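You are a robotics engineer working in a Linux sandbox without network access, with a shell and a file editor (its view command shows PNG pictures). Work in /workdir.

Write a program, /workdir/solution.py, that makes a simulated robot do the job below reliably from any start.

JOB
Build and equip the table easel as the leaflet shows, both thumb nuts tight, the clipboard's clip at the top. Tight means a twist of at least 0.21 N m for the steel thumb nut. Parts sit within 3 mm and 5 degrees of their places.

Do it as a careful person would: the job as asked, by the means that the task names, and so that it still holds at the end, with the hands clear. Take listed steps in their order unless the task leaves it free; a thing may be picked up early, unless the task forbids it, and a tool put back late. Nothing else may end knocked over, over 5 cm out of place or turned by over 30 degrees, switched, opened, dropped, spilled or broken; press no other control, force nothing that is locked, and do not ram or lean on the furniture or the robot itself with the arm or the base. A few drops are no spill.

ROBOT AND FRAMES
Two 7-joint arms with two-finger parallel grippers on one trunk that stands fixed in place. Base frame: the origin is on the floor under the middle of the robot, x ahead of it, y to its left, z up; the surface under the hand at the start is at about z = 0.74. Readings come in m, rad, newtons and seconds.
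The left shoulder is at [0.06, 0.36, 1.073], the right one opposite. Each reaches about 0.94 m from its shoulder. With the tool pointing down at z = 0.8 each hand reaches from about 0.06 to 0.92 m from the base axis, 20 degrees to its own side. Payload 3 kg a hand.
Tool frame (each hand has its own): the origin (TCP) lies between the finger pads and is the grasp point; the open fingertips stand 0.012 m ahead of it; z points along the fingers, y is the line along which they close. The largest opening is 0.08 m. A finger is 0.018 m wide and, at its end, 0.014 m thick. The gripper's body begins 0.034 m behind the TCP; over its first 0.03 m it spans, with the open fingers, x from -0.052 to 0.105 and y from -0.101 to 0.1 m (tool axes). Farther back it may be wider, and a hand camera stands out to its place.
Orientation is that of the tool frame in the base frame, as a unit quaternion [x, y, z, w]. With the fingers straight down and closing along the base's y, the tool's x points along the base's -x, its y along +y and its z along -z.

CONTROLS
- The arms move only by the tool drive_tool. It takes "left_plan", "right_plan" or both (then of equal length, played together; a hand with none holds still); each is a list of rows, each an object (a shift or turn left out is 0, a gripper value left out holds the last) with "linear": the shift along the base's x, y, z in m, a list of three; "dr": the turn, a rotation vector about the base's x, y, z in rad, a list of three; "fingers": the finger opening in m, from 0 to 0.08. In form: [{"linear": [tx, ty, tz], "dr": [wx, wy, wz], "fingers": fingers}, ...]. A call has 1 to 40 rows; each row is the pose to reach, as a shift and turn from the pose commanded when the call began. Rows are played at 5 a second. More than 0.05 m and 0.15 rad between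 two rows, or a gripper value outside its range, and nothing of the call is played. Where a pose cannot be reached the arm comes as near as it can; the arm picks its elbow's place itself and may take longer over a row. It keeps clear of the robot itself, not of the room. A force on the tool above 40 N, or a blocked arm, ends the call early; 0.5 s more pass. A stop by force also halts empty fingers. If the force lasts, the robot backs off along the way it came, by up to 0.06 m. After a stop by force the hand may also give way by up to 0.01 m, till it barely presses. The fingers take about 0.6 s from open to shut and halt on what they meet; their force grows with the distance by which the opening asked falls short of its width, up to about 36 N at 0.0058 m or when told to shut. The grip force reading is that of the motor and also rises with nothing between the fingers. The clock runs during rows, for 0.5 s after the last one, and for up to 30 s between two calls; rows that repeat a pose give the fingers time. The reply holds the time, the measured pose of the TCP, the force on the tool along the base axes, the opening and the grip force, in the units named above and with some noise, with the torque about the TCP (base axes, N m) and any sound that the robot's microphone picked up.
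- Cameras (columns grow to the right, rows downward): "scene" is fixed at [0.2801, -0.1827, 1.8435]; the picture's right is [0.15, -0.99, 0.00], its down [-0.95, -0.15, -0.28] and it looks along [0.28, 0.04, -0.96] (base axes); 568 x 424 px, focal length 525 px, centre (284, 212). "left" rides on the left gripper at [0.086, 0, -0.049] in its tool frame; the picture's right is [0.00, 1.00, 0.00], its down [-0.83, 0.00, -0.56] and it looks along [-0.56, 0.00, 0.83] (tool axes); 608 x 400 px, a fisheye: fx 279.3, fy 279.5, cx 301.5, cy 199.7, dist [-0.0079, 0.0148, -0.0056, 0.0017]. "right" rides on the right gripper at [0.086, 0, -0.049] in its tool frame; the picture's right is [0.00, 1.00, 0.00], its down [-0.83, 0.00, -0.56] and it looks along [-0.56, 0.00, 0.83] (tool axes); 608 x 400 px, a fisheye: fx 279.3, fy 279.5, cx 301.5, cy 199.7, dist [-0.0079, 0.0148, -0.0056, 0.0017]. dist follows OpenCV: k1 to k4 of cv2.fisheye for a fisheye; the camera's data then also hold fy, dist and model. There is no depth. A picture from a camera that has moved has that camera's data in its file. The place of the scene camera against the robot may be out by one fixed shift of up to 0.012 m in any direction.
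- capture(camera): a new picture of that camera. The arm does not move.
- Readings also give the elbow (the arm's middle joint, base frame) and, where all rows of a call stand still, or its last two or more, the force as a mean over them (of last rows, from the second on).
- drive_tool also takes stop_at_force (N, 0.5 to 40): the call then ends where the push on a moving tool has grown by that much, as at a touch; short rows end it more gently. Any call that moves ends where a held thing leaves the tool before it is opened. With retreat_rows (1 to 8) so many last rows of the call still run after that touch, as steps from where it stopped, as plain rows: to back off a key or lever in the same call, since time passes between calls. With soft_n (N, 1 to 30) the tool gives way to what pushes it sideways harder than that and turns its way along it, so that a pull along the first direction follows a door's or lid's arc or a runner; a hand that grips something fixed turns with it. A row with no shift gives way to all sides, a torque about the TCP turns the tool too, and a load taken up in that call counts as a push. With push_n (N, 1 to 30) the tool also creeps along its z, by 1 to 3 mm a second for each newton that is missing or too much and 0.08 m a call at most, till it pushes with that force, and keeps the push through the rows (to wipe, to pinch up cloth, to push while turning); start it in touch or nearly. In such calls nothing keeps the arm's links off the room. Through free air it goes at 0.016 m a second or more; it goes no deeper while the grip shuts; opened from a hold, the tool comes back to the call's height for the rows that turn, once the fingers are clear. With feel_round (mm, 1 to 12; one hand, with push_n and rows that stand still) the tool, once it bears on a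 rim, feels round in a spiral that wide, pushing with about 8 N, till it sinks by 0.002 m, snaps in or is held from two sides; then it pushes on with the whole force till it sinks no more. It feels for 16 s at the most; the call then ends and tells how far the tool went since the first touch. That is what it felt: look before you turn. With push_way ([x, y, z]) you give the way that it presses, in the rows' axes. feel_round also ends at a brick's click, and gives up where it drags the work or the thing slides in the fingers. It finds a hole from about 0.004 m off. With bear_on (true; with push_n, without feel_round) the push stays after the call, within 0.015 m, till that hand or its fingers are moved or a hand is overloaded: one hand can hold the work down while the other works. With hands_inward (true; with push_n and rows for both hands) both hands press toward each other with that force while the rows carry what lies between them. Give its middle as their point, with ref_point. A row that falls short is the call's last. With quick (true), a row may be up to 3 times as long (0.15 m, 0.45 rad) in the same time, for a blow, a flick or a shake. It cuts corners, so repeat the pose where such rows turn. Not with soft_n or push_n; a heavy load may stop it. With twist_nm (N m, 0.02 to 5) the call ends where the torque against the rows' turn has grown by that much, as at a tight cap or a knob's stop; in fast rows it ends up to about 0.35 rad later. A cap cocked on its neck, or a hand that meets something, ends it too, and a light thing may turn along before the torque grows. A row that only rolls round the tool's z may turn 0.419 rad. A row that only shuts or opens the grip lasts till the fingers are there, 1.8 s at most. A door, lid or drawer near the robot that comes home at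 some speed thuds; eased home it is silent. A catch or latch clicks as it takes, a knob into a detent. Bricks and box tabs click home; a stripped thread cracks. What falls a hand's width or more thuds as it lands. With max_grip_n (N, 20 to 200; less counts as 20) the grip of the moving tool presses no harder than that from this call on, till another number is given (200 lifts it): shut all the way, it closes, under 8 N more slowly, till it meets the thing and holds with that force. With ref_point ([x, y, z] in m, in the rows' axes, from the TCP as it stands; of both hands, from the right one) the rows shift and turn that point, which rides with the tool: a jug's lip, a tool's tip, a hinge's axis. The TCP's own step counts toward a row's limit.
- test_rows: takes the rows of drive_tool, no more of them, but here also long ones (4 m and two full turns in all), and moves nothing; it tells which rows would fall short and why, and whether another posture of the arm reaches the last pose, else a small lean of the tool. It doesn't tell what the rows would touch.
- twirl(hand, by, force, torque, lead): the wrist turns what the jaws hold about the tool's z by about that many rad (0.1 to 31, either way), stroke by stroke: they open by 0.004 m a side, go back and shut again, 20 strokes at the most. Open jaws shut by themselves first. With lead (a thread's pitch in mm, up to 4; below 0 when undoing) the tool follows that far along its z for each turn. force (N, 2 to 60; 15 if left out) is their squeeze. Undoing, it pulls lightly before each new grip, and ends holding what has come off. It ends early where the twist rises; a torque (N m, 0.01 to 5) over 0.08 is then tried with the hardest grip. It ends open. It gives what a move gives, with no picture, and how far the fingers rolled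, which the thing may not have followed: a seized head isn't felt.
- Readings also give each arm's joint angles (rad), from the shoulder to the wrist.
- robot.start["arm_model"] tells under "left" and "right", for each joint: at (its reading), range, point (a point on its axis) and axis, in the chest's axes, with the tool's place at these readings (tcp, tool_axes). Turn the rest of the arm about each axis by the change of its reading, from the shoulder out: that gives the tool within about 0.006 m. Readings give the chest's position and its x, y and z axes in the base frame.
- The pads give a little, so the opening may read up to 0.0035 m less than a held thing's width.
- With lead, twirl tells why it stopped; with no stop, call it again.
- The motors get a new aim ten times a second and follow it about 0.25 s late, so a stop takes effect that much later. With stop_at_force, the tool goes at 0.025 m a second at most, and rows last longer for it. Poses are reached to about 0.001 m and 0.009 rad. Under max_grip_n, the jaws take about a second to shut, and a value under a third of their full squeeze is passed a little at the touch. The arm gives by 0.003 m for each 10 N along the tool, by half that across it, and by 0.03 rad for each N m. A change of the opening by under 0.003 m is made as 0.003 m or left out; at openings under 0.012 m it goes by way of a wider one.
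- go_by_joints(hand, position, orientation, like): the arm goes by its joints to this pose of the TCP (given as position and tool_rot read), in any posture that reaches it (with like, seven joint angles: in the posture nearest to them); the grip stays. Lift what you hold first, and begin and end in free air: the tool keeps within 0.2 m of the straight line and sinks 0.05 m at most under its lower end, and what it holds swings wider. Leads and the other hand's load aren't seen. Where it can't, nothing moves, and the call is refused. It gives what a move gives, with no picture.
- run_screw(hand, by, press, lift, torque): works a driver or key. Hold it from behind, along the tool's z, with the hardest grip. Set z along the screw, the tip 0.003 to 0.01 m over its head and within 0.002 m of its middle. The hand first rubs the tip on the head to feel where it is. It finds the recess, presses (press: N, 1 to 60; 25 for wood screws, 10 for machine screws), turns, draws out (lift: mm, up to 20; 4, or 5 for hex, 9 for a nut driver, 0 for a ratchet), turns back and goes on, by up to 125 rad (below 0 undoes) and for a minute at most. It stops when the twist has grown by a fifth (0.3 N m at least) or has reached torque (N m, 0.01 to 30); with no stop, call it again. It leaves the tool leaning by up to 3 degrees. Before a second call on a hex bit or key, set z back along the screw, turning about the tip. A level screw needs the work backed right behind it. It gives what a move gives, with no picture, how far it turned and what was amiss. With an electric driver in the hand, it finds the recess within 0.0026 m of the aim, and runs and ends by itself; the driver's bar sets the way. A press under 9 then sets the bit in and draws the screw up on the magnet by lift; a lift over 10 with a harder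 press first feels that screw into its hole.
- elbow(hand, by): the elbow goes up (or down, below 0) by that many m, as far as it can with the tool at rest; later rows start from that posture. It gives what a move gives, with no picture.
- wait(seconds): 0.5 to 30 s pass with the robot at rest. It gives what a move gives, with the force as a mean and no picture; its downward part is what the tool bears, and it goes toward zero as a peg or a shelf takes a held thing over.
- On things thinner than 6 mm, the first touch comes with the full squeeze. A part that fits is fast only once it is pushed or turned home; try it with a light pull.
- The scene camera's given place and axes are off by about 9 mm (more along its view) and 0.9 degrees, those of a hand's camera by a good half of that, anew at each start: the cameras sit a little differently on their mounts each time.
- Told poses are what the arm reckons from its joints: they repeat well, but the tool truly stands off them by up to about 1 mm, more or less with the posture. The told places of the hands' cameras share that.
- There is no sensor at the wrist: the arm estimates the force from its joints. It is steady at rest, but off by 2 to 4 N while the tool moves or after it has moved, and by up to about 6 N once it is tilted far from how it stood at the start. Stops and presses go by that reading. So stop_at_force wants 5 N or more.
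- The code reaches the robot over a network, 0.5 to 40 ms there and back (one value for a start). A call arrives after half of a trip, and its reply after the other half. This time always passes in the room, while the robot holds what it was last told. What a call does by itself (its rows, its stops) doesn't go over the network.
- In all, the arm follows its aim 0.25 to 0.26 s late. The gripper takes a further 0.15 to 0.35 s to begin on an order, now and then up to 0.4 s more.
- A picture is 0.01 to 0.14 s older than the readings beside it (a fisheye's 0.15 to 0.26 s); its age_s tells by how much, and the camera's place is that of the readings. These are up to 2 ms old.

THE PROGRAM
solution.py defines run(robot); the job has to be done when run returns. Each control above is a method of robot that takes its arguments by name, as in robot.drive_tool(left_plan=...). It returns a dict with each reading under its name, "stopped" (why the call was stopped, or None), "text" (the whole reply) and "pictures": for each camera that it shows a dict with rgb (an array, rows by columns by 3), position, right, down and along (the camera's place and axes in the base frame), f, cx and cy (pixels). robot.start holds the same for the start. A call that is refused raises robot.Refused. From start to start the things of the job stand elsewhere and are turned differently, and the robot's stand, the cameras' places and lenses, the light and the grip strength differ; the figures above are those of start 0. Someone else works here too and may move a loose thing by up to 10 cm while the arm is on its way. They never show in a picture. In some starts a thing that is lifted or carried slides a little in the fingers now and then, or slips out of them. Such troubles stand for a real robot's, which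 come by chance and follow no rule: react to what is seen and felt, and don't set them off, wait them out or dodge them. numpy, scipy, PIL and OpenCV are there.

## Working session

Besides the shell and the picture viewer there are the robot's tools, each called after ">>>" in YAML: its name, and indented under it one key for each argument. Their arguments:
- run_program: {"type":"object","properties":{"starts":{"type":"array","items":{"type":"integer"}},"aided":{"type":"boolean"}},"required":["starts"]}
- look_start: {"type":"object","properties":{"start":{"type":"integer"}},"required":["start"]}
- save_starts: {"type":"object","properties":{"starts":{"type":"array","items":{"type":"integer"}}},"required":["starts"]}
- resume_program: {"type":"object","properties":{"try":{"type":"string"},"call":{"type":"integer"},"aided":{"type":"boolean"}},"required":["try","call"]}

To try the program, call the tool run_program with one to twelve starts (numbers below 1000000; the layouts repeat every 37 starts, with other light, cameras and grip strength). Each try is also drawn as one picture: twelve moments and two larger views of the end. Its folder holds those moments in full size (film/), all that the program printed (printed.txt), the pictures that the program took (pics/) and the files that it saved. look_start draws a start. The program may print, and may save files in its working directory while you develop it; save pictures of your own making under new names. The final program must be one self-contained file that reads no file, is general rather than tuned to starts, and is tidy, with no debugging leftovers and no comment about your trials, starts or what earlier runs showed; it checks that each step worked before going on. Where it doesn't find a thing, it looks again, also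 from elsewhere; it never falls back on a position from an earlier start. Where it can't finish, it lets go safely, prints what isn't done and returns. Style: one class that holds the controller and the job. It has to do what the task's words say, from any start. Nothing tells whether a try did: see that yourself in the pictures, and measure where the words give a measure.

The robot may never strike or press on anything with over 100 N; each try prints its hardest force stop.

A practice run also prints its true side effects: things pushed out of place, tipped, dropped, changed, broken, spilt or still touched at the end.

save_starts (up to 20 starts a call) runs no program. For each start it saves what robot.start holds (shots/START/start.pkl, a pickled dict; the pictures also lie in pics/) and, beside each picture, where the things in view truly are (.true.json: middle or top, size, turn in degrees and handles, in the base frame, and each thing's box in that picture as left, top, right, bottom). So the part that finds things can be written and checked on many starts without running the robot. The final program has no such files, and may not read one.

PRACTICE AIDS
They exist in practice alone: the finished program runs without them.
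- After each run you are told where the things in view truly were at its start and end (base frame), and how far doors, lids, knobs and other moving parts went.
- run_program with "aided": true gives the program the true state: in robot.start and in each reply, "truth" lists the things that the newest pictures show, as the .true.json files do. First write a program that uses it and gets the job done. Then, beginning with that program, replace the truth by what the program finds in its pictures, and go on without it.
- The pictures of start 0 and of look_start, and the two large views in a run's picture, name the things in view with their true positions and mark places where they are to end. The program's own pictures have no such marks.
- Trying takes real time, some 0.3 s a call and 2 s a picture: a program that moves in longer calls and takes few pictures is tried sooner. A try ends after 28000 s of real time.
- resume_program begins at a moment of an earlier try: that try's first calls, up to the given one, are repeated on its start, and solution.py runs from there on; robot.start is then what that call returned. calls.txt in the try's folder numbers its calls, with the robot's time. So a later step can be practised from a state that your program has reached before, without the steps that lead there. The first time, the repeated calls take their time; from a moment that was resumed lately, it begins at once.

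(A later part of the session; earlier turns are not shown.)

```bash
cd /workdir && cat src/a_geom.py src/b_parts.py
```

```text
"""Builds and equips the table easel of the leaflet.

Parts are located by fitting their edge models to the hand cameras' pictures.  Before each
joint the held part and its seat are measured in the same picture, then the part is lowered
under a force limit and the result is checked.  Lengths are in metres, poses are 4 x 4 matrices.
"""
import contextlib
import itertools
from types import SimpleNamespace as Record

import cv2
import numpy as np
from numpy.linalg import inv, norm
from scipy import ndimage
from scipy.spatial import ConvexHull
from scipy.spatial.transform import Rotation

MM = 0.001
DEG = np.pi / 180
UP = np.array([0.0, 0.0, 1.0])
LABELS = itertools.count()


# ---------------------------------------------------------------- poses

def pose(position=(0, 0, 0), rotation=None):
    T = np.eye(4)
    T[:3, 3] = position
    if rotation is not None:
        T[:3, :3] = rotation
    return T


def shift(x=0.0, y=0.0, z=0.0):
    return pose((x, y, z))


def turn(x=0.0, y=0.0, z=0.0):
    """The pose that turns by a rotation vector."""
    return pose(rotation=Rotation.from_rotvec((x, y, z)).as_matrix())


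def twist(six):
    return shift(*six[:3]) @ turn(*six[3:])


def untwist(T):
    return np.r_[T[:3, 3], Rotation.from_matrix(T[:3, :3]).as_rotvec()]


def apply(T, points):
    return np.asarray(points) @ T[:3, :3].T + T[:3, 3]


def about(point, T):
    """The motion T, carried out about a point."""
    return pose(point) @ T @ pose(-np.asarray(point))


def unit(v):
    return v / (norm(v, axis=-1, keepdims=True) + 1e-12)


def yaw_of(T):
    return np.arctan2(T[1, 0], T[0, 0])


def angle_between(a, b):
    return np.arctan2(norm(np.cross(a, b)), np.dot(a, b))


def align(a, b):
    """The shortest turn that takes the direction a to b."""
    return turn(*unit(np.cross(a, b)) * angle_between(a, b))


def levelled(T):
    return pose(T[:3, 3]) @ turn(z=yaw_of(T))


def wrap(angle):
    return (angle + np.pi) % (2 * np.pi) - np.pi


# ---------------------------------------------------------------- shapes

def hull(corners):
    """A convex solid: its corners, and its faces as rows (outward normal, offset)."""
    corners = np.asarray(corners, float)
    faces = np.unique(ConvexHull(corners).equations.round(7), axis=0)
    middle = (corners.min(0) + corners.max(0)) / 2
    return Record(corners=corners, faces=faces, middle=middle, radius=norm(corners - middle, axis=1).max())


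def box(xs, ys, zs):
    """A box from its limits in millimetres."""
    return hull([(x * MM, y * MM, z * MM) for x in xs for y in ys for z in zs])


def ring_points(radius, z, count, centre=(0, 0)):
    a = (np.arange(count) + 0.5) * 2 * np.pi / count
    return np.c_[centre[0] + radius * np.cos(a), centre[1] + radius * np.sin(a), np.full(count, z)] * MM


def cylinder(radius, zs, centre=(0, 0)):
    return hull(np.vstack([ring_points(radius, z, 16, centre) for z in zs]))


def moved(T, solids):
    out = []
    for s in solids:
        normals = s.faces[:, :3] @ T[:3, :3].T
        faces = np.c_[normals, s.faces[:, 3] - normals @ T[:3, 3]]
        out.append(Record(corners=apply(T, s.corners), faces=faces, middle=apply(T, s.middle), radius=s.radius))
    return out


def line(a, b, pitch=4.0, dark=(0, 0, 0)):
    """Samples of a straight edge given in millimetres: rows (point, tangent, way to its darker side, label)."""
    a, b = np.array(a, float), np.array(b, float)
    count = max(2, int(round(norm(b - a) / pitch)))
    margin = min(0.25, 1.5 / norm(b - a))
    points = a + np.linspace(margin, 1 - margin, count)[:, None] * (b - a)
    return np.c_[points * MM, np.tile([*unit(b - a), *dark, next(LABELS)], (count, 1))]


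def outline(corners, pitch=4.0, dark=0):
    """Samples of a closed polygon; dark is 1 where it is darker inside, -1 where outside."""
    corners = np.array(corners, float)
    rows = []
    for a, b in zip(corners, np.roll(corners, -1, 0)):
        rows.append(line(a, b, pitch, unit(corners.mean(0) - (a + b) / 2) * dark))
    return np.vstack(rows)


def rectangle(xs, ys, z, pitch=4.0, dark=0):
    return outline([(xs[0], ys[0], z), (xs[1], ys[0], z), (xs[1], ys[1], z), (xs[0], ys[1], z)], pitch, dark)


def box_edges(xs, ys, zs, pitch=4.0):
    uprights = [line((x, y, zs[0]), (x, y, zs[1]), pitch) for x in xs for y in ys]
    return np.vstack([rectangle(xs, ys, z, pitch) for z in zs] + uprights)


def circle(radius, z, count, centre=(0, 0), dark=0):
    outward = ring_points(1 / MM, 0, count)
    return np.c_[ring_points(radius, z, count, centre), np.cross(UP, outward), -dark * outward, np.full(count, next(LABELS))]


def moved_edges(T, edges):
    return np.c_[apply(T, edges[:, :3]), edges[:, 3:6] @ T[:3, :3].T, edges[:, 6:9] @ T[:3, :3].T, edges[:, 9]]


def skin_of(solids, pitch=8 * MM):
    """Points spread over the solids' surfaces."""
    points = []
    for s in solids:
        pairs = {pair for face in ConvexHull(s.corners).simplices for pair in itertools.combinations(sorted(face), 2)}
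        for a, b in (s.corners[list(pair)] for pair in pairs):
            points += list(np.linspace(a, b, int(norm(b - a) / pitch) + 2))
    return np.unique(np.round(points, 4), axis=0)


def shape(solids, edges, rods=()):
    """A model: convex solids, edge samples and rods (frame, radius, z from, z to), seen by their flanks."""
    return Record(solids=list(solids), edges=np.vstack(edges), rods=list(rods))


def joined(*placed):
    """One model from pairs of pose and model."""
    return shape([s for T, m in placed for s in moved(T, m.solids)],
                 [moved_edges(T, m.edges) + np.r_[np.zeros(9), i / len(placed)] for i, (T, m) in enumerate(placed)],
                 [(T @ rod[0], *rod[1:]) for T, m in placed for rod in m.rods])


def flanks(rod, eye):
    """The two outlines of a rod as seen from a point."""
    frame, radius, z0, z1 = rod
    x, y, _ = apply(inv(frame), eye) / MM
    spread = np.arccos(min(1.0, radius / (np.hypot(x, y) + 1e-9)))
    rows = []
    for a in np.arctan2(y, x) + np.array([-spread, spread]):
        foot = radius * np.cos(a), radius * np.sin(a)
        rows.append(line((*foot, z0), (*foot, z1), 2.0))
    return moved_edges(frame, np.vstack(rows))


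def first_hit(eye, ways, solids, grow=0.0):
    """How far each ray from the eye goes till it meets one of the solids, grown by a margin, and which one."""
    depth, index = np.full(len(ways), np.inf), np.full(len(ways), -1)
    for i, s in enumerate(solids):
        towards = s.middle - eye
        near = np.flatnonzero(towards @ towards - np.maximum(ways @ towards, 0) ** 2 < (s.radius + 3 * MM) ** 2)
        if len(near):
            rate = s.faces[:, :3] @ ways[near].T
            rate[np.abs(rate) < 1e-12] = 1e-12
            t = (grow - s.faces[:, 3] - s.faces[:, :3] @ eye)[:, None] / rate
            enter = np.where(rate < 0, t, 0).max(0).clip(0)
            met = enter < np.minimum(np.where(rate > 0, t, np.inf).min(0), depth[near])
            depth[near[met]], index[near[met]] = enter[met], i
    return depth, index


def hidden(eye, points, solids, grow):
    """Which points the solids, grown by a margin, hide from the eye."""
    return first_hit(eye, unit(points - eye), solids, grow)[0] < norm(points - eye, axis=1)


def clearance(points, solids, limit=0.03):
    """The least distance from the points to the solids (below zero inside one), up to a limit."""
    least = limit
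    for s in solids:
        near = points[np.sum((points - s.middle) ** 2, 1) < (s.radius + max(least, 0)) ** 2]
        if len(near):
            least = min(least, (near @ s.faces[:, :3].T + s.faces[:, 3]).max(1).min())
    return least



# ---------------------------------------------------------------- the kit
# The plate's frame lies on its top in the middle of the easel, x to the rear.  The parts' own
# frames lie in the middle of their undersides.  Figures in this section are millimetres.

SLOPE = 20 * DEG
MAT, TABLE = -16.0, -25.0
STUD_X, STUD_Y, STUD_TOP = 103.0, 35.0, 44.5
DOWELS = (-84.1, -23.9, 38.1)


def place(x=0.0, y=0.0, z=0.0, yaw=0.0):
    return shift(x * MM, y * MM, z * MM) @ turn(z=yaw * DEG)


def on_slope(x):
    """The frame on a cheek's sloping edge."""
    return place(x, 0, 26.6 + (x + 98) * np.tan(SLOPE)) @ turn(y=-SLOPE)


def plate_shape():
    edges = [box_edges((-112, 124.6), (-198, 122), (MAT, 0), 6), circle(15.3, 20, 24, (80, -164))]
    edges += [rectangle((-70.6, 70.6), (y - 6.6, y + 6.6), 0, dark=1) for y in (-70, 70)]
    edges += [circle(26, 0, 36, (x, -164), dark=1) for x in (-78, -2)]
    solids = [box((-112, 124.6), (-198, 122), (MAT, 0)), cylinder(15.3, (0, 20), (80, -164))]
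    solids += [cylinder(3, (0, STUD_TOP), (STUD_X, y)) for y in (-STUD_Y, STUD_Y)]
    rods = [(place(STUD_X, y), 2.9, 0, STUD_TOP - 3) for y in (-STUD_Y, STUD_Y)]
    return shape(solids, edges, rods + [(place(80, -164), 15.3, 0, 18)])


def cheek_shape():
    ridge = [(x, on_slope(x)[2, 3] / MM) for x in (-99, 58.5)]
    profile = [(-70, 0), (-99, 0), *ridge, (58.5, 15.7), (120.5, 15.7), (120.5, 0), (70, 0)]
    edges = [line((a[0], y, a[1]), (b[0], y, b[1])) for a, b in zip(profile, profile[1:]) for y in (-6, 6)]
    edges += [line((x, -6, z), (x, 6, z), 3) for x, z in profile[1:-1]]
    solids = [hull([(x * MM, y * MM, z * MM) for x, z in [(-99, 0), *ridge, (58.5, 0)] for y in (-6, 6)]),
              box((58.5, 120.5), (-6, 6), (0, 15.7)), box((-70, 70), (-6, 6), (-11, 0))]
    for x in DOWELS:
        solids += moved(on_slope(x), [cylinder(3, (0, 7.5))])
        edges.append(moved_edges(on_slope(x), circle(2.8, 7.5, 12)))
    return shape(solids, edges, [(on_slope(x), 3, -0.5, 6.5) for x in DOWELS])


def strip_shape(width, length, height, holes):
    limits = (-width / 2, width / 2), (-length / 2, length / 2), (0, height)
    bores = [circle(radius, height, 12, (0, side * y), dark=1) for y, radius in holes for side in (-1, 1)]
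    return shape([box(*limits)], [box_edges(*limits, 6)] + bores)


def ledge_shape():
    profile = [(-7.5, 10), (16, 10), (16, 0), (-16, 0), (-16, 28), (-7.5, 28)]
    edges = [line((x, -120, z), (x, 120, z), 6) for x, z in profile]
    edges += [outline([(x, y, z) for x, z in profile]) for y in (-120, 120)]
    edges += [circle(3.6, 10, 12, (0, y), dark=1) for y in (-70, 70)]
    return shape([box((-16, 16), (-120, 120), (0, 10)), box((-16, -7.5), (-120, 120), (10, 28))], edges)


def clipboard_shape():
    board = (-70, 70), (-95, 95), (0, 4.8)
    clip = (48.9, 68.2), (-24, 24), (4.8, 7.8)
    handle = (53.5, 63), (-14.5, 14.5), (7.8, 23.6)
    edges = [rectangle((-65.4, 63.5), (-90.5, 90.5), 4.8, 6, dark=-1), rectangle(*clip[:2], 7.8, 3)]
    edges += [line((70, -95, 4.8), (70, 95, 4.8), 6), line((53.5, -14.5, 23.6), (53.5, 14.5, 23.6), 3)]
    for side in (-1, 1):
        edges += [line((-70, 95 * side, 4.8), (70, 95 * side, 4.8), 6), line((53.5, 14.5 * side, 23.6), (63, 14.5 * side, 23.6), 3)]
    return shape([box(*board), box(*clip), box(*handle)], edges)


def ring_shape(radius, bore, height, dark=0):
    return shape([cylinder(radius, (0, height))],
                 [circle(radius, height, 28), circle(radius, 0, 28), circle(bore, height, 16, dark=dark)],
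                 [(np.eye(4), radius, 0, height)])


def nut_shape():
    return shape([cylinder(13.8, (5.3, 16)), cylinder(8, (0, 5.3))],
                 [circle(13.7, 16, 28), circle(13.7, 5.3, 28), circle(3.1, 16, 12, dark=1), circle(8, 0, 16)],
                 [(np.eye(4), 13.7, 5.3, 16)])


def peg_shape():
    head = hull(np.vstack([ring_points(6.8, 9, 16), ring_points(6.8, 24.2, 16), ring_points(4, 28, 16)]))
    return shape([head, cylinder(3, (0, 9))], [circle(4, 28, 12), circle(6.8, 24.2, 12), circle(6.8, 9, 16)],
                 [(np.eye(4), 6.8, 9, 24.2), (np.eye(4), 3, 0, 9)])


def cup_shape():
    body = hull(np.vstack([ring_points(22, 0, 16), ring_points(25, 4, 16), ring_points(25, 46, 16)]))
    return shape([body], [circle(25, 46, 40), circle(22, 46, 40)], [(np.eye(4), 25, 5, 46)])


def stand_shape():
    """The mat with its rails, holders and peg block, in the frame that the plate has at first."""
    boxes = [((-210, 130), (-487, 412), (TABLE, MAT)), ((-190, -160), (-212, -122), (MAT, -2))]
    boxes += [((-100, 125), (y - 5, y + 5), (MAT, -6)) for y in (232, 322)]
    boxes += [((x - 16, x + 16), (-430, -262), (MAT, 0)) for x in (-155, -85)]
    boxes += [((-20, 110), (-447, -267), (MAT, -6))]
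    bores = [circle(3.7, -2, 12, (-175, y), dark=1) for y in (-142, -192)]
    return shape([box(*b) for b in boxes], [box_edges(*b, 8) for b in boxes] + bores)


PLATE, STAND = plate_shape(), stand_shape()
TABLE_TOP = box((-255, 600), (-700, 900), (TABLE - 40, TABLE))
LEAFLET = joined((place(z=TABLE + 6) @ turn(y=30 * DEG),
                  shape([box((0, 30), (-210, 210), (-6, 297))], [outline([(0, -210, 0), (0, 210, 0), (0, 210, 297), (0, -210, 297)], 8)])))
SHAPES = {"cheek": cheek_shape(), "bar": strip_shape(24, 170, 12, [(35, 3.8)]), "washer": ring_shape(11, 3.35, 5, 1),
          "nut": nut_shape(), "slat": strip_shape(28, 240, 10, [(70, 3.6), (107, 3.4)]), "ledge": ledge_shape(),
          "peg": peg_shape(), "clipboard": clipboard_shape(), "tape": ring_shape(27, 16, 19),
          "yellow cup": cup_shape(), "blue cup": cup_shape(), "leaflet": LEAFLET}
RACKED = [("cheek", place(-85, -346, 0, -90)), ("cheek", place(-155, -346, 0, -90)), ("bar", place(-80, 277, -6)),
          ("slat", place(-20, 277, -6)), ("slat", place(41, 277, -6)), ("ledge", place(105, 277, -6)),
          ("clipboard", place(45, -357, -6))]
RESTS = [("clipboard", place(10, -357, -6)), ("clipboard", place(-120, -355)),
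         ("peg", place(-148, -425)), ("peg", place(-78, -425))]
SKINS = {kind: skin_of(model.solids) for kind, model in SHAPES.items()}


def distance(kind, T, solids, limit=0.012):
    """The least distance between a part at a pose and the solids, up to a limit."""
    corners = apply(inv(T), np.vstack([s.corners for s in solids]))
    return min(clearance(apply(T, SKINS[kind]), solids, limit), clearance(corners, SHAPES[kind].solids, limit))
```

```bash
cd /workdir && cat src/c_vision.py src/c_vision2.py
```

```text
# ---------------------------------------------------------------- pictures

FISHEYE_RADIUS = 305
PIXEL_NOISE = 0.5
VIEW_ERROR = 0.7 * MM
EDGE_ERROR = 0.2 * MM


def make_view(picture):
    """A picture with its camera; T is the camera's pose as told."""
    u, _, v = np.linalg.svd(np.array([picture["right"], picture["down"], picture["along"]], float).T)
    image = cv2.GaussianBlur(np.asarray(picture["rgb"], np.float32), (0, 0), 0.6)
    return Record(image=image, T=pose(picture["position"], u @ v), dist=picture.get("dist"),
                  f=np.array([picture["f"], picture.get("fy", picture["f"])]),
                  c=np.array([picture["cx"], picture["cy"]]), blinds=[])


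def project(view, points):
    d = (np.asarray(points) - view.T[:3, 3]) @ view.T[:3, :3]
    if view.dist is None:
        return d[..., :2] / np.maximum(d[..., 2:], 1e-6) * view.f + view.c
    r = np.hypot(d[..., 0], d[..., 1]) + 1e-12
    theta = np.arctan2(r, d[..., 2])
    bent = theta * np.polyval([*view.dist[::-1], 1], np.minimum(theta, 1.5) ** 2)
    return d[..., :2] * (bent / r)[..., None] * view.f + view.c


def rays(view, pixels):
    m = (np.asarray(pixels, float) - view.c) / view.f
    if view.dist is None:
        d = np.concatenate([m, np.ones_like(m[..., :1])], -1)
    else:
        bent = theta = norm(m, axis=-1) + 1e-12
        for _ in range(5):
            theta = bent / np.polyval([*view.dist[::-1], 1], theta ** 2)
        d = np.concatenate([m * (np.sin(theta) / bent)[..., None], np.cos(theta)[..., None]], -1)
    return unit(d @ view.T[:3, :3].T)


def at_height(view, pixels, z):
    d = rays(view, pixels)
    return view.T[:3, 3] + d * ((z - view.T[2, 3]) / np.minimum(d[..., 2], -1e-6))[..., None]


def in_frame(view, pixels, margin=4):
    height, width = view.image.shape[:2]
    ok = np.all((pixels >= margin) & (pixels <= np.array([width, height]) - 1 - margin), -1)
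    if view.dist is not None:
        ok &= norm(pixels - view.c, axis=-1) < FISHEYE_RADIUS - margin
    return ok


def sample(image, pixels):
    """The image's values at sub-pixel places."""
    flat = np.asarray(pixels, np.float32).reshape(-1, 2)
    padded = np.zeros((-(-len(flat) // 512) * 512 or 512, 2), np.float32)
    padded[:len(flat)] = flat
    values = cv2.remap(image, padded.reshape(-1, 512, 2), None, cv2.INTER_LINEAR)
    return values.reshape(-1, *image.shape[2:])[:len(flat)].reshape(*np.shape(pixels)[:-1], *image.shape[2:])


def visible_edges(view, model, T, others=(), margin=4):
    """The model's edge samples that the view shows, in the view's frame of reference."""
    eye = view.T[:3, 3]
    local_eye = apply(inv(T), eye)
    edges = np.vstack([model.edges] + [flanks(rod, local_eye) for rod in model.rods])
    edges = edges[in_frame(view, project(view, apply(T, edges[:, :3])), margin)]
    edges = moved_edges(T, edges[~hidden(local_eye, edges[:, :3], model.solids, -0.15 * MM)])
    edges = edges[~hidden(eye, edges[:, :3], view.blinds, 1.0 * MM)]
    return edges[~hidden(eye, edges[:, :3], others, 0.8 * MM)]


def edge_normals(view, edges):
    """Pixels of edge samples, the unit normals there and the sign of the expected step in brightness."""
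    pixels = project(view, edges[:, :3])
    along = unit(project(view, edges[:, :3] + 1e-5 * edges[:, 3:6]) - pixels)
    normals = along[:, ::-1] * (1, -1)
    darker = np.sum((project(view, edges[:, :3] + 1e-5 * edges[:, 6:9]) - pixels) * normals, 1)
    return pixels, normals, -np.sign(darker.round(9))


def contrast(before, after, sign):
    """The size of a step between two colours (nil against the expected sign), and the level to weigh it by."""
    step = after - before
    grey = step.mean(-1)
    size = np.sqrt(grey ** 2 + 2 * np.sum((step - grey[..., None]) ** 2, -1))
    return size * (grey * sign >= 0), 0.5 * (after + before).mean(-1) + 40


def measure_edges(view, edges, reach):
    """Finds each edge sample within some pixels along its normal.

    Gives the points, how a shift of each moves it along that normal, the offsets found and weights.
    """
    pixels, normals, sign = edge_normals(view, edges)
    steps = np.arange(-np.ceil(reach) - 1.5, np.ceil(reach) + 1.6, 0.5)
    spots = pixels[:, None] + steps[:, None] * normals[:, None]
    sideways = (normals[:, ::-1] * (1, -1))[:, None]
    profile = sum(sample(view.image, spots + k * sideways) for k in (-1, 0, 1)) / 3
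    size, level = contrast(profile[:, :-4], profile[:, 4:], sign[:, None])
    a, b, c = size[:, :-2], size[:, 1:-1], size[:, 2:]
    strength = b / level[:, 1:-1] * ((b >= a) & (b > c))
    where = steps[3:-3]
    best = np.argmax(np.sqrt(strength) * np.exp(-0.5 * (where / reach) ** 2), 1)
    a, b, c, strength = (v[np.arange(len(best)), best] for v in (a, b, c, strength))
    offsets = where[best] + np.clip(0.25 * (c - a) / np.maximum(2 * b - a - c, 1e-9), -0.5, 0.5)
    weights = np.clip((strength - 0.025) / 0.1, 0, 1)
    points = edges[:, :3]
    slopes = np.stack([np.sum((project(view, points + 1e-6 * axis) - pixels) * normals, 1) for axis in np.eye(3)], 1)
    return points, slopes / 1e-6, offsets, weights


def jacobian(points, slopes, T):
    """How the edge offsets change with a twist in the frame T."""
    return np.c_[slopes @ T[:3, :3], np.cross(points - T[:3, 3], slopes) @ T[:3, :3]]


def solve(J, offsets, weights, error, spread, scale):
    """A robust least-squares step, with a prior that the sum of error and step be within the spread."""
    step = np.zeros(len(spread))
    for k in range(6):
        w = weights / (1 + ((offsets - J @ step) / (scale * max(1, 3 - k))) ** 2) / PIXEL_NOISE ** 2
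        H = (J * spread).T @ (J * spread * w[:, None]) + np.eye(len(spread))
        step = spread * np.linalg.solve(H, (J * spread).T @ (w * offsets) - error / spread)
    return step, np.sqrt(np.diag(inv(H))) * spread


def in_units(spread):
    """A spread given in millimetres and degrees, in metres and radians."""
    return np.maximum(np.array(spread, float), 1e-4) * np.repeat([MM, DEG], 3)


def fit(views, model, T, spread, others=(), reaches=(5, 3, 2, 1.5), prior=None):
    """Refines a pose on the model's edges, each of which may be a little off.

    The spread is the prior's, in mm and degrees about the model's axes.  The pose is that which the
    first view sees; the other views may be a little out of place.
    """
    prior = T if prior is None else prior
    spread = np.r_[in_units(spread), np.full(3 * len(views) - 3, VIEW_ERROR)]
    slips = np.zeros((len(views), 3))
    result = Record(T=T, support=0.0, count=0, doubt=spread[:6])
    for reach in reaches:
        rows = []
        for i, view in enumerate(views):
            seen_at = pose(slips[i]) @ T
            edges = visible_edges(view, model, seen_at, others)
            if len(edges):
                points, slopes, offsets, weights = measure_edges(view, edges, reach)
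                J = np.c_[jacobian(points, slopes, seen_at), np.kron(np.eye(len(views))[i, 1:], slopes)]
                rows.append((J, offsets, weights, norm(slopes, axis=1), edges[:, 9] + 1j * i))
        if not rows:
            return result
        J, offsets, weights, scales, labels = (np.concatenate(column) for column in zip(*rows))
        own = (labels[:, None] == np.unique(labels)) * scales[:, None]
        error = np.r_[untwist(inv(prior) @ T), slips[1:].ravel(), np.zeros(own.shape[1])]
        step, doubt = solve(np.c_[J, own], offsets, weights, error, np.r_[spread, np.full(own.shape[1], EDGE_ERROR)], max(0.4, reach / 4))
        step = step[:len(spread)]
        T = T @ twist(step[:6])
        slips[1:] += step[6:].reshape(-1, 3)
        agree = (np.abs(offsets - J @ step) < np.hypot(0.7, 1.5 * EDGE_ERROR * scales)) * np.minimum(1, 3 * weights)
        result = Record(T=T, support=agree.mean(), count=agree.sum(), doubt=doubt[:6])
    return result


def grid(*axes):
    """All combinations of the values given for each coordinate."""
    return np.stack(np.meshgrid(*axes, indexing="ij"), -1).reshape(-1, len(axes))


def steps(limit, pitch):
    return np.arange(-round(limit / pitch), round(limit / pitch) + 1) * pitch


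def search(views, model, poses, shifts, others=(), width=1.5, keep=3):
    """Tries each pose with each shift and gives those whose edges stand out most."""
    found = []
    for T in poses:
        total, count = np.zeros(len(shifts)), 0
        for view in views:
            edges = visible_edges(view, model, T, others)
            edges = edges[::1 + len(edges) // 150]
            if len(edges):
                _, normals, sign = edge_normals(view, edges)
                pixels = project(view, edges[:, :3] + shifts[:, None])
                size, level = contrast(*(sample(view.image, pixels + k * width * normals) for k in (-1, 1)), sign)
                total += np.tanh(size / level / 0.25).sum(1)
                count += len(edges)
        found.append((total.max() / (count + 5), pose(shifts[total.argmax()]) @ T))
    return [T for _, T in sorted(found, key=lambda item: -item[0])[:keep]]


def best_fit(views, model, poses, spread, others=(), reaches=(3, 2, 1.5)):
    return max((fit(views, model, T, spread, others, reaches) for T in poses), key=lambda result: result.support)


def plan_picture(view, xs, ys, z):
    """The view's colours on a level grid, and where they are valid."""
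    points = grid(xs, ys, [z])
    pixels = project(view, points)
    valid = in_frame(view, pixels) & ~hidden(view.T[:3, 3], points, view.blinds, 2 * MM)
    return sample(view.image, pixels).reshape(len(xs), len(ys), 3), valid.reshape(len(xs), len(ys))


def plate_guess(views, z):
    """The middle of the bluest-green patch of the plate's size."""
    pitch = 8 * MM
    xs, ys = np.arange(0.35, 1.1, pitch), np.arange(-0.6, 0.5, pitch)
    total = np.zeros((len(xs), len(ys)))
    for view in views:
        colours, valid = plan_picture(view, xs, ys, z)
        red, green, blue = np.moveaxis(np.log(colours + 10), -1, 0)
        teal = (green + blue) / 2 - red
        total += np.clip(teal - np.median(teal[valid]), -0.2, 0.4) * valid
    total = cv2.blur(total, (round(0.32 / pitch), round(0.236 / pitch)))
    i, j = np.unravel_index(total.argmax(), total.shape)
    return shift(xs[i], ys[j], z) @ place(-6, 38)


def calibrate(views, T, others):
    """Finds the camera's place on its hand from the fingertips and the plate, whose pose T is refined with it."""
    spread = np.concatenate([in_units((6, 6, 6, 0.7, 0.7, 0.7)), in_units((20, 20, 10, 0.05, 0.05, 3))]
                            + [in_units((0.6, 0.6, 0.6, 0.06, 0.06, 0.06))] * len(views))
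    mount = inv(views[0].tool) @ views[0].T
    x = np.zeros(len(spread))
    for reach in (8, 6, 4, 3, 2, 1.5):
        rows, plate = [], T @ twist(x[6:12])
        for i, view in enumerate(views):
            own = slice(12 + 6 * i, 18 + 6 * i)
            view.T = view.tool @ mount @ twist(x[:6])
            points, slopes, offsets, weights = measure_edges(view, moved_edges(view.tool, FINGERTIPS.edges), reach / 2 + 1)
            J = np.zeros((len(points), len(x)))
            J[:, :6] = -jacobian(points, slopes, view.T)
            rows.append((J, offsets, weights))
            view.T = view.T @ twist(x[own])
            points, slopes, offsets, weights = measure_edges(view, visible_edges(view, PLATE, plate, others), reach)
            J = np.zeros((len(points), len(x)))
            J[:, :6] = J[:, own] = -jacobian(points, slopes, view.T)
            J[:, 6:12] = jacobian(points, slopes, plate)
            rows.append((J, offsets, weights))
        J, offsets, weights = (np.concatenate(column) for column in zip(*rows))
        step, _ = solve(J, offsets, weights, x, spread, max(0.4, reach / 4))
        x += step
    return Record(mount=mount @ twist(x[:6]), T=T @ twist(x[6:12]), support=np.mean(np.abs(offsets - J @ step) < 0.8))
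# ---------------------------------------------------------------- loose parts

# Colours as log(red / green) and log(blue / green) against the mat's, and how far they may stray.
TINTS = {"washer": (-0.11, 0.19, 0.1), "nut": (-0.11, 0.19, 0.14), "peg": (0.68, 0.02, 0.36), "tape": (-0.39, -0.02, 0.15),
         "yellow cup": (0.11, -0.9, 0.42), "blue cup": (-0.5, 0.66, 0.3)}
ROUND, CUPS = set(TINTS), ("yellow cup", "blue cup")


def middle_of(kind):
    corners = np.vstack([s.corners for s in SHAPES[kind].solids])
    return (corners.min(0) + corners.max(0)) / 2


def floor_under(point, solids, above=0.2):
    """The height of the first solid below a point that is raised by so much."""
    return point[2] + above - first_hit(point + above * UP, -UP[None], solids)[0][0]


def strange_patches(view, solids, kinds):
    """Patches that have the colour of one of the kinds and not that of the solid which should be seen there.

    The first solid is the mat.
    """
    height, width = view.image.shape[:2]
    pixels = grid(np.arange(0, height, 2), np.arange(0, width, 2))[:, ::-1]
    ways = rays(view, pixels)
    depth, index = first_hit(view.T[:3, 3], ways, solids)
    valid = in_frame(view, pixels) & (depth < 0.45) & np.isinf(first_hit(view.T[:3, 3], ways, view.blinds, 2 * MM)[0])
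    red, green, blue = np.log(view.image[::2, ::2] + 8).transpose(2, 0, 1)
    glare = green - cv2.medianBlur((green * 40).astype(np.uint8), 31) / 40
    colours = np.stack([red - green, blue - green, 0.2 * glare], -1).reshape(-1, 3)
    mat = valid & (index == 0)
    colours[:, :2] -= np.median(colours[mat, :2], 0) if mat.sum() > 500 else (0.19, -0.34)
    strange = np.zeros(len(pixels), np.float32)
    for i in np.unique(index[valid]):
        here = valid & (index == i)
        strange[here] = norm(colours[here] - np.median(colours[here], 0), axis=1)
    strange = cv2.morphologyEx(strange.reshape(green.shape), cv2.MORPH_OPEN, np.ones((3, 3))).ravel() > 0.06
    patches = []
    for kind in kinds:
        mask = strange & (norm(colours[:, :2] - TINTS[kind][:2], axis=1) < TINTS[kind][2])
        mask = cv2.morphologyEx(mask.reshape(green.shape).astype(np.uint8), cv2.MORPH_CLOSE, np.ones((3, 3)))
        count, labels = cv2.connectedComponents(mask)
        usual = (SHAPES[kind].solids[0].radius * 1.4) ** 2
        for label in range(1, count):
            here = (labels.ravel() == label) & valid
            area = np.sum((2 * depth[here] / view.f[0]) ** 2)
            if 0.2 < area / usual < 6:
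                way = unit(ways[here].mean(0))
                level = np.median(view.T[2, 3] + depth[here] * ways[here, 2]) + min(middle_of(kind)[2], 20 * MM)
                spot = view.T[:3, 3] + way * (level - view.T[2, 3]) / min(way[2], -0.1)
                patches.append(Record(kind=kind, spot=spot, view=view, odds=abs(np.log(area / usual)) + 3 * np.median(depth[here])))
    return patches


def resting(kind, rotation, spot, floor):
    """The pose of a part that is turned so, has its middle over the spot and touches the floor."""
    T = pose(spot) @ rotation @ pose(-middle_of(kind))
    return shift(z=floor - min(apply(T, s.corners)[:, 2].min() for s in SHAPES[kind].solids)) @ T


def showing(views, spot, solids):
    """The three nearest of the views that show a spot."""
    around = [s for s in solids if clearance(spot[None], [s]) > 3 * MM]
    able = [view for view in views if in_frame(view, project(view, spot), 12) and norm(view.T[:3, 3] - spot) < 0.42
            and not hidden(view.T[:3, 3], spot[None], view.blinds + around, 0)[0]]
    return sorted(able, key=lambda view: norm(view.T[:3, 3] - spot))[:3]


def identify(kind, spot, views, solids, may_tilt=True, span=12 * MM):
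    """The pose of a round part near a spot: upright, unless it fits clearly better at a tilt."""
    model, near = SHAPES[kind], [s for s in solids if clearance(spot[None], [s], 0.1) < 0.1]
    floors = {round(floor_under(spot + offset, near, 0.02), 3) for offset in grid(*[steps(span, span)] * 2, [0])}
    floors = [z for z in floors if abs(z - spot[2]) < 0.05]
    if not floors or not views:
        return Record(T=pose(spot), support=0.0, count=0)
    shifts = grid(*[steps(span, span / 8)] * 2, [0])
    stands = floors + [z - 9 * MM for z in floors if kind == "peg"]
    poses = search(views, model, [resting(kind, np.eye(4), spot, z) for z in stands], shifts, near)
    upright = best_fit(views, model, poses, (3, 3, 0.7, 0.5, 0.5, 0), near)
    if upright.support > 0.92 or not may_tilt:
        return upright
    tilts = [turn(z=a) @ turn(y=tilt) for tilt in np.array([15, 35, 55, 72, 90, 125] if kind not in CUPS else [12, 24]) * DEG
             for a in np.linspace(0, 2 * np.pi, int(6 + 12 * np.sin(tilt)), endpoint=False)] + [turn(y=np.pi)] * (kind == "nut")
    shifts = grid(*[steps(span, span / 4)] * 2, steps(3 * MM, 3 * MM))
    poses = search(views, model, [resting(kind, R, spot, min(floors)) for R in tilts], shifts, near, width=2, keep=5)
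    tilted = best_fit(views, model, poses + [upright.T], (4, 4, 4, 12, 12, 0), near, (4, 3, 2, 1.5))
    if kind in ("washer", "tape") and tilted.T[2, 2] < 0:
        tilted.T = tilted.T @ overturned(kind)
    return tilted if tilted.support > upright.support + 0.05 else upright


def trace_long_part(thing, views, solids):
    """Fits for a long part that has been shifted or has fallen from where it was last."""
    model, middle = SHAPES[thing.kind], apply(thing.T, middle_of(thing.kind))
    floors = {round(floor_under(point, solids, 0.0), 3) for point in apply(thing.T, model.edges[::12, :3]) + 5 * MM * UP}
    starts = [thing.T] + [resting(thing.kind, turn(z=yaw_of(thing.T)), middle, z) for z in floors if np.isfinite(z)]
    poses = [about(middle, turn(z=a)) @ T for T in starts for a in steps(36, 3) * DEG]
    poses = search(views, model, poses, grid(*[steps(0.11, 0.004)] * 2, [0]), solids, width=2.5, keep=10)
    return [fit(views, model, T, (6, 6, 6, 8, 8, 4), solids, (8, 6, 4, 3, 2, 1.5)) for T in poses]


def room_around(frame, solids):
    """A function that tells how far points in a frame lie from the solids, as seen from above."""
    free = np.ones((1400, 1400), np.uint8)
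    for s in solids:
        corners = apply(inv(frame), s.corners)[:, 1::-1] / MM + 700
        cv2.fillConvexPoly(free, cv2.convexHull(corners.round().astype(np.int32)), 0)
    gaps = cv2.distanceTransform(free, cv2.DIST_L2, 5) * MM
    return lambda points: sample(gaps, points[..., 1::-1] / MM + 700)
```

```bash
cd /workdir && cat src/d_arm.py src/d_grips.py src/d_stances.py
```

```text
# ---------------------------------------------------------------- arms and hands

DOWN = pose(rotation=np.diag([-1.0, 1.0, -1.0]))
OPEN = 0.08
TIP = 12.3
CAMERA = (0.086, 0, -0.049)


def box_skin(xs, ys, zs, pitch):
    """Points on the faces of a box given in millimetres."""
    points = grid(*(np.linspace(a, b, int(np.ceil((b - a) / pitch)) + 1) for a, b in (xs, ys, zs)))
    return points[np.any((points == points.min(0)) | (points == points.max(0)), 1)] * MM


def fingertip_shape():
    """The outlines of the black pads of the open hand."""
    lines = [((8.7, 49.4, -4), (8.7, 49.25, 9), (0, -1, 0)), ((8.7, 42.5, 9.9), (8.7, 48.5, 9.9), (0, 0, -1)),
             ((7, 48.2, -5.5), (-7, 48.2, -5.5), (0, -1, 0)), ((-8.7, 40.5, -5.2), (-8.7, 47.5, -5.4), (0, 0, 1)),
             ((-8.7, 39.9, -5), (-8.7, 39.9, 0.5), (0, 1, 0))]
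    edges = np.vstack([line(a, b, 1.2, dark) for a, b, dark in lines])
    return shape([], [edges, edges * [*np.tile([1, -1, 1], 3), -1]])


FINGERTIPS = fingertip_shape()
PALM = hull(np.vstack([grid((-20, 20), (-101, 101), [-34]), grid((-28, 28), (-103, 103), (-48, -100))]) * MM)
BODY_SKIN = np.vstack([box_skin((-20, 20), (-101, 101), (-48, -34), 7), box_skin((-31, 31), (-103, 103), (-100, -48), 9),
                       box_skin((-52, -28), (-17, 17), (-75, -40), 8), box_skin((30, 105), (-20, 20), (-78, -34), 8),
                       *(ring_points(52, z, 24) for z in range(-200, -99, 14))])
FINGER_SKIN = np.vstack([box_skin((-9, 9), (0, 14), (-6, 9), 3.6), box_skin((-10, 10), (8, 20), (-15, -8), 5),
                         box_skin((-10.5, 10.5), (12, 26.5), (-34, -17), 5.5)])
TIP_SKIN = grid(np.linspace(-8.7, 8.7, 5), np.linspace(0, 13, 5), [TIP]) * MM
BALL = unit(grid(*[steps(2, 1)] * 3)[np.abs(grid(*[steps(2, 1)] * 3)).max(1) == 2])


def both_fingers(points, opening):
    points = points + (0, opening / 2, 0)
    return np.vstack([points, points * (1, -1, 1)])


def finger_solids(opening):
    tip = grid((-9, 9), (0, 14), (-6.5, TIP))
    shank = np.vstack([grid((-9, 9), (6, 14), [-5]), grid((-10.5, 10.5), (12, 26.5), (-24, -35))])
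    return [hull(half) for corners in (tip, shank) for half in np.split(both_fingers(corners * MM, opening), 2)]


def posture(arm, T):
    """How an arm with its elbow up stands for a tool pose, or for an array of them."""
    def across(v, axis):
        return unit(v - axis * np.sum(v * axis, -1, keepdims=True))

    upper, lower = 0.3266, 0.3928
    axis = T[..., :3, 2]
    flange = T[..., :3, 3] - 0.207 * axis - arm.shoulder
    outward = across(flange * (1, 1, 0), axis)
    for _ in range(5):
        wrist = flange - 0.088 * outward
        stretch = norm(wrist, axis=-1, keepdims=True)
        dip = 0.212 + np.arccos(np.clip((stretch ** 2 + lower ** 2 - upper ** 2) / (2 * stretch * lower), -1, 1))
        forearm = unit(wrist) * np.cos(dip) - across(UP, unit(wrist)) * np.sin(dip)
        outward = unit(outward + 2 * across(forearm, axis))
    roll = arm.side * np.arctan2(np.sum(np.cross(outward, T[..., :3, 0]) * axis, -1), -np.sum(outward * T[..., :3, 0], -1))
    swivel = np.sum(unit(np.cross(UP, wrist)) * np.cross(outward, axis), -1)
    return Record(wrist=wrist + arm.shoulder, forearm=forearm, stretch=stretch[..., 0], roll=wrap(roll + 0.785),
                  bend=np.arccos(np.sum(forearm * axis, -1)), swivel=np.arccos(np.clip(swivel, -1, 1)))


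def strain(arm, T):
    """How near a tool pose takes the arm to its limits: nil well inside them, infinite beyond."""
    p = posture(arm, T)
    shares = np.array([(p.stretch - 0.66) / 0.05, (0.55 - p.bend) / 0.3, (np.abs(p.roll) - 2.0) / 0.6,
                       (p.swivel - 0.9) / 0.7, (0.36 - p.stretch) / 0.08, (-arm.side * T[..., 1, 3] - 0.15) / 0.18])
    return np.where(shares.max(0) > 1, np.inf, np.sum(np.maximum(shares, 0) ** 2, 0))


def arm_skin(arm, T):
    """Points on the hand's body, the wrist and the forearm's end."""
    p = posture(arm, T)
    return np.vstack([apply(T, BODY_SKIN)] + [p.wrist - back * p.forearm + 0.075 * BALL for back in (0, 0.07, 0.14)])


def leeway(arm, T, opening, solids, limit=11 * MM):
    """What the hand has to spare from the solids, beyond the least that it needs; below zero it would touch."""
    if clearance(apply(T, both_fingers(TIP_SKIN, opening)), solids, MM) < 0.2 * MM:
        return -1.0
    fingers = clearance(apply(T, both_fingers(FINGER_SKIN, opening)), solids, limit + 1.2 * MM) - 1.2 * MM
    return fingers if fingers < 0 else min(fingers, clearance(arm_skin(arm, T), solids, limit + 3 * MM) - 3 * MM)


def tool_pose(position, axis, heading):
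    """The tool pointing along an axis; with the heading nil its camera is on the robot's side."""
    return pose(position) @ align(-UP, axis) @ turn(z=heading) @ DOWN


def heading_of(arm, T):
    """A pose's heading, counted so that the wrist turns between any two headings without meeting its stop."""
    heading = yaw_of(align(T[:3, 2], -UP) @ T @ DOWN)
    return heading + 2 * np.pi * np.round((radial(arm, T[:3, 3]) + arm.side * (posture(arm, T).roll - 0.785) - heading) / (2 * np.pi))


def radial(arm, point):
    return np.arctan2(point[1] - arm.shoulder[1], point[0] - arm.shoulder[0])


def blend(arm, A, B, share, turn_share):
    """The pose a share of the way from A to B, turned by another share; a cup in the hand tilts no more than it must."""
    a, b = heading_of(arm, A), heading_of(arm, B)
    mean = A + turn_share * (B - A)
    T = tool_pose((A + share * (B - A))[:3, 3], unit(mean[:3, 2]), a + turn_share * (b - a))
    if arm.load and arm.load.kind in CUPS:
        T = about(T[:3, 3], align((T @ arm.load.in_hand)[:3, 2], unit((mean @ arm.load.in_hand)[:3, 2]))) @ T
    return T


def between(arm, A, B, stride, swing=0.13):
    """Poses that lead from A to B, the latter included."""
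    angle = abs(heading_of(arm, B) - heading_of(arm, A)) + angle_between(A[:3, 2], B[:3, 2])
    count = np.ceil(max(norm(B[:3, 3] - A[:3, 3]) / stride, angle / swing, 1))
    return [blend(arm, A, B, t, t) for t in np.arange(1, count + 1) / count]


def paced(poses, strides):
    """Rows along the poses, each no longer than the stride that is given for its place."""
    moves = np.array([untwist(inv(A) @ B) for A, B in zip(poses, poses[1:])])
    lengths, angles = norm(moves[:, :3], axis=1), norm(moves[:, 3:], axis=1)
    durations = np.maximum((lengths + 0.1 * angles) / np.minimum(strides[1:], strides[:-1]), angles / 0.13)
    times = np.r_[0, np.cumsum(durations + 1e-6)]
    places = np.interp(np.linspace(0, times[-1], int(times[-1]) + 2)[1:-1], times, np.arange(len(poses)))
    return [poses[int(p)] @ twist(moves[int(p)] * (p % 1)) for p in places] + poses[-1:]
# ---------------------------------------------------------------- grips and seats

def grips(width, spots, headings, leans=range(-36, 37, 6), force=36, cost=0.0, back=0.0):
    """Tool poses in a part's frame.

    A spot is (x, y, height of the fingertips) in mm; the first is the best.  The TCP stays back from it by so many mm.
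    """
    rows = []
    for rank, (x, y, z) in enumerate(spots):
        for heading, lean in grid(headings, leans):
            height = z + (TIP - back) * np.cos(lean * DEG) + 9 * abs(np.sin(lean * DEG))
            rows.append(Record(T=place(x, y, height, heading) @ turn(y=lean * DEG) @ DOWN @ shift(z=-back * MM), force=force,
                               width=width * MM, cost=cost + 0.25 * np.sqrt(rank) + (lean / 24) ** 2))
    return rows


def skew_grips(width, height, depths, leans):
    """Grips for a round part that lies on its side: the fingertips reach so deep past a point on its axis."""
    return [Record(T=place(0, 0, height, heading) @ turn(y=side * lean * DEG) @ DOWN @ shift(z=(depth - TIP) * MM),
                   force=36, width=width * MM, cost=2 + lean / 45 + (7 - depth) / 4)
            for depth, lean, side, heading in grid(depths, leans, (-1, 1), (0, 180))]


def overturned(kind):
    return about(middle_of(kind), turn(y=np.pi))


ALL_ROUND = np.arange(0, 360, 15)
CHEEK_SPOTS = [(10, 0, 42), (10, 0, 50)]
STRIP_SPOTS = [(0, y, z) for z in (-2, 1) for y in (0, -20, 20, -40, 40)]
GRIPS = {"cheek": grips(12, CHEEK_SPOTS, [180]) + grips(12, CHEEK_SPOTS, [0], cost=0.8),
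         "bar": grips(24, STRIP_SPOTS, (-90, 90)),
         "slat": grips(28, STRIP_SPOTS, (-90, 90)),
         "ledge": grips(32, STRIP_SPOTS, (-90, 90)),
         "washer": grips(22, [(0, 0, 0.9)], ALL_ROUND, range(-24, 25, 12)),
         "nut": grips(26.6, [(0, 0, 6.5), (0, 0, 2)], ALL_ROUND, range(-36, 37, 12))
         + skew_grips(26.6, 11.5, (7, 3), (45, 54, 70, 90, 105))
         + [Record(**{**vars(grip), "T": overturned("nut") @ grip.T})
            for grip in grips(26.6, [(0, 0, 0.8)], ALL_ROUND, (-50, 0, 50), back=5)],
         "peg": grips(13.6, [(0, 0, 12), (0, 0, 16)], ALL_ROUND, range(-36, 37, 12))
         + skew_grips(13.6, 17, [-0.7], [45]) + skew_grips(13.6, 18.3, [0.7], [54]) + skew_grips(13.6, 18, [3], [66.5])
         + skew_grips(13.6, 16, (5.3, 3), (75, 83, 90, 97, 105)),
         "clipboard": grips(9.5, [(58.2, 0, 10)], (-90, 90)) + grips(29, [(58.2, 0, 10)], (0, 180), range(-42, 43, 6), cost=0.5),
         "tape": grips(54, [(0, 0, 3), (0, 0, 8)], ALL_ROUND, range(-24, 25, 12), force=25),
         **{kind: grips(50, [(0, 0, 24), (0, 0, 30)], ALL_ROUND, range(-24, 25, 8), force=20) for kind in CUPS}}
# Tilts at which a part may be let go, each with the tilt at which it then comes to rest.
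SETTLING = {"nut": ((0, 0), (24, 0), (90, 90), (108, 90)), "peg": ((0, 0), (90, 90))}
# Poses to drag a flat part: the shut fingers press on its top; the ledge is pinched by its lip, however the hand leans.
DRAGS = {"washer": grips(0, [(0, 0, 5), *ring_points(4.5, 5, 8) / MM], ALL_ROUND, range(-24, 25, 12)),
         "clipboard": grips(0, [(x, 0, 4.8) for x in (-10, -25)], (0, 180), range(-48, 49, 6)),
         **{kind: grips(0, [(0, y, z) for y in (0, 20, -20, 42, -42)], (0, 180, -12, 168, 12, 192), range(-48, 49, 6))
            for kind, z in (("bar", 12), ("slat", 10))},
         "ledge": [Record(T=place(-13, y, 26) @ turn(y=-lean * DEG) @ turn(z=heading * DEG) @ DOWN, width=30 * MM,
                          cost=(lean / 12) ** 2 + abs(y) / 100)
                   for y, lean, heading in grid(steps(105, 21), np.arange(0, 31, 3), (-90, 90))]}
# Grips by which the plate is slid: on the wall between its recesses, or on a cheek.
HANDLES = {"plate": grips(24, [(-40, -164, -10)], (-90, 90), range(-30, 31, 10)),
           "cheek": grips(12, [(-55, 0, 18), (10, 0, 42)], (0, 180), range(-30, 31, 10))}


def alike(kind):
    """The turns that leave a part as it was."""
    angles = ALL_ROUND if kind in ROUND else (0, 180) if kind in ("bar", "slat") else (0,)
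    return [place(yaw=a) for a in angles]


def make_joint(name, kind, seat, entry, hosts=()):
    """A part's place in the plate's frame, how far it sinks in there (mm), and the joints that carry it."""
    return Record(name=name, kind=kind, seat=seat, entry=entry * MM, hosts=hosts)


CHEEKS = ("left cheek", "right cheek")
SIDES = (("left", 1), ("right", -1))
JOINTS = [*(make_joint(f"{name} cheek", "cheek", place(0, 70 * side), 11) for name, side in SIDES),
          make_joint("clamp bar", "bar", place(STUD_X, 0, 16), STUD_TOP - 16),
          *(make_joint(f"{name} washer", "washer", place(STUD_X, STUD_Y * side, 28), STUD_TOP - 28) for name, side in SIDES),
          *(make_joint(f"{name} nut", "nut", place(STUD_X, STUD_Y * side, 39), STUD_TOP - 39) for name, side in SIDES),
          make_joint("middle slat", "slat", on_slope(DOWELS[1]), 7.5, CHEEKS),
          make_joint("top slat", "slat", on_slope(DOWELS[2]), 7.5, CHEEKS),
          make_joint("ledge", "ledge", on_slope(DOWELS[0]), 7.5, CHEEKS),
          *(make_joint(f"{name} peg", "peg", on_slope(DOWELS[2]) @ place(0, 107 * side, 1), 9, ("top slat",)) for name, side in SIDES),
          make_joint("clipboard", "clipboard", on_slope(DOWELS[0]) @ place(62.5, 0, 10), 18, ("ledge",)),
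          make_joint("tape", "tape", place(80, -164), 20),
          make_joint("yellow cup", "yellow cup", place(-2, -164, -12), 12),
          make_joint("blue cup", "blue cup", place(-78, -164, -12), 12)]
NUT_SEAT, NUT_GRIP, PITCH = 33 * MM, 19.5 * MM, 1.0 * MM
NUT_JOINTS = [joint for joint in JOINTS if joint.kind == "nut"]
# ---------------------------------------------------------------- stances of the plate
# Where the studs or the post are out of reach, the plate is slid and turned on the mat for a while.

STANCE_AXES = np.arange(-180, 16, 5), np.arange(-100, 61, 5), np.arange(-5, 91, 2.5)
STANCES = np.array([place(x, y, 0, yaw) for x, y, yaw in grid(*STANCE_AXES)]).reshape(*map(len, STANCE_AXES), 4, 4)
STRIDES = norm(grid(*[(-1, 0, 1)] * 3), axis=1).reshape(3, 3, 3)
PLATE_RIM = rectangle((-112, 124.6), (-198, 122), 0, 8)[:, :3]
# Points of the plate that must stay over the mat, since parts are pressed in there.
PLATE_LOADS = np.array([(x * MM, y * MM, 0, 1) for x, y in ((STUD_X, STUD_Y), (38, 107), (-50, 0), (-40, -164))])


def stance_of(T):
    return np.r_[T[:2, 3] / MM, yaw_of(T) / DEG]


def nearest_stance(T):
    return tuple(np.abs(axis - value).argmin() for axis, value in zip(STANCE_AXES, stance_of(T)))


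def in_plate_way(plates, T, kind):
    """For each pose of the plate, whether a round thing at T is too near it."""
    offset = apply(T, middle_of(kind))[:2] - plates[..., :2, 3]
    local = np.einsum("...ji,...j->...i", plates[..., :2, :2], offset) - PLATE.solids[0].middle[:2]
    outside = np.maximum(np.abs(local) - np.ptp(PLATE_RIM, axis=0)[:2] / 2, 0)
    radius = SHAPES[kind].solids[0].radius if T[2, 2] < 0.99 else np.abs(SHAPES[kind].edges[:, 0]).max()
    return norm(outside, axis=-1) < radius + 7 * MM


def wrenching(way, point):
    """The largest twist that a hand at a point of the plate needs to slide it along a way, for each newton of its friction."""
    centre, spread = np.array([6, -25, 0]) * MM, 0.11
    moves = np.array([untwist(pose(-centre) @ inv(A) @ B @ pose(centre)) for A, B in zip(way, way[1:])])
    forces = unit(moves[:, [0, 1, 5]] * (1, 1, spread))
    return np.abs(spread * forces[:, 2] + np.cross(centre - point, forces * (1, 1, 0))[:, 2]).max()


def plate_way(cost, goal, start):
    """Poses that lead from the start to a stance, down the slope of the cost and smoothed."""
    padded, cells = np.pad(cost, 1, constant_values=np.inf), [np.array(goal)]
    while cost[tuple(cells[-1])] > 0:
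        around = padded[tuple(slice(i, i + 3) for i in cells[-1])] + np.where(STRIDES > 0, STRIDES, np.inf)
        cells.append(cells[-1] + np.unravel_index(around.argmin(), around.shape) - 1)
    way = np.array([[axis[i] for axis, i in zip(STANCE_AXES, cell)] for cell in cells[::-1]])
    way = np.vstack([stance_of(start), ndimage.uniform_filter1d(way, 3, axis=0, mode="nearest")[1:-1], way[-1]])
    return np.array([place(x, y, 0, yaw) for x, y, yaw in way])
```

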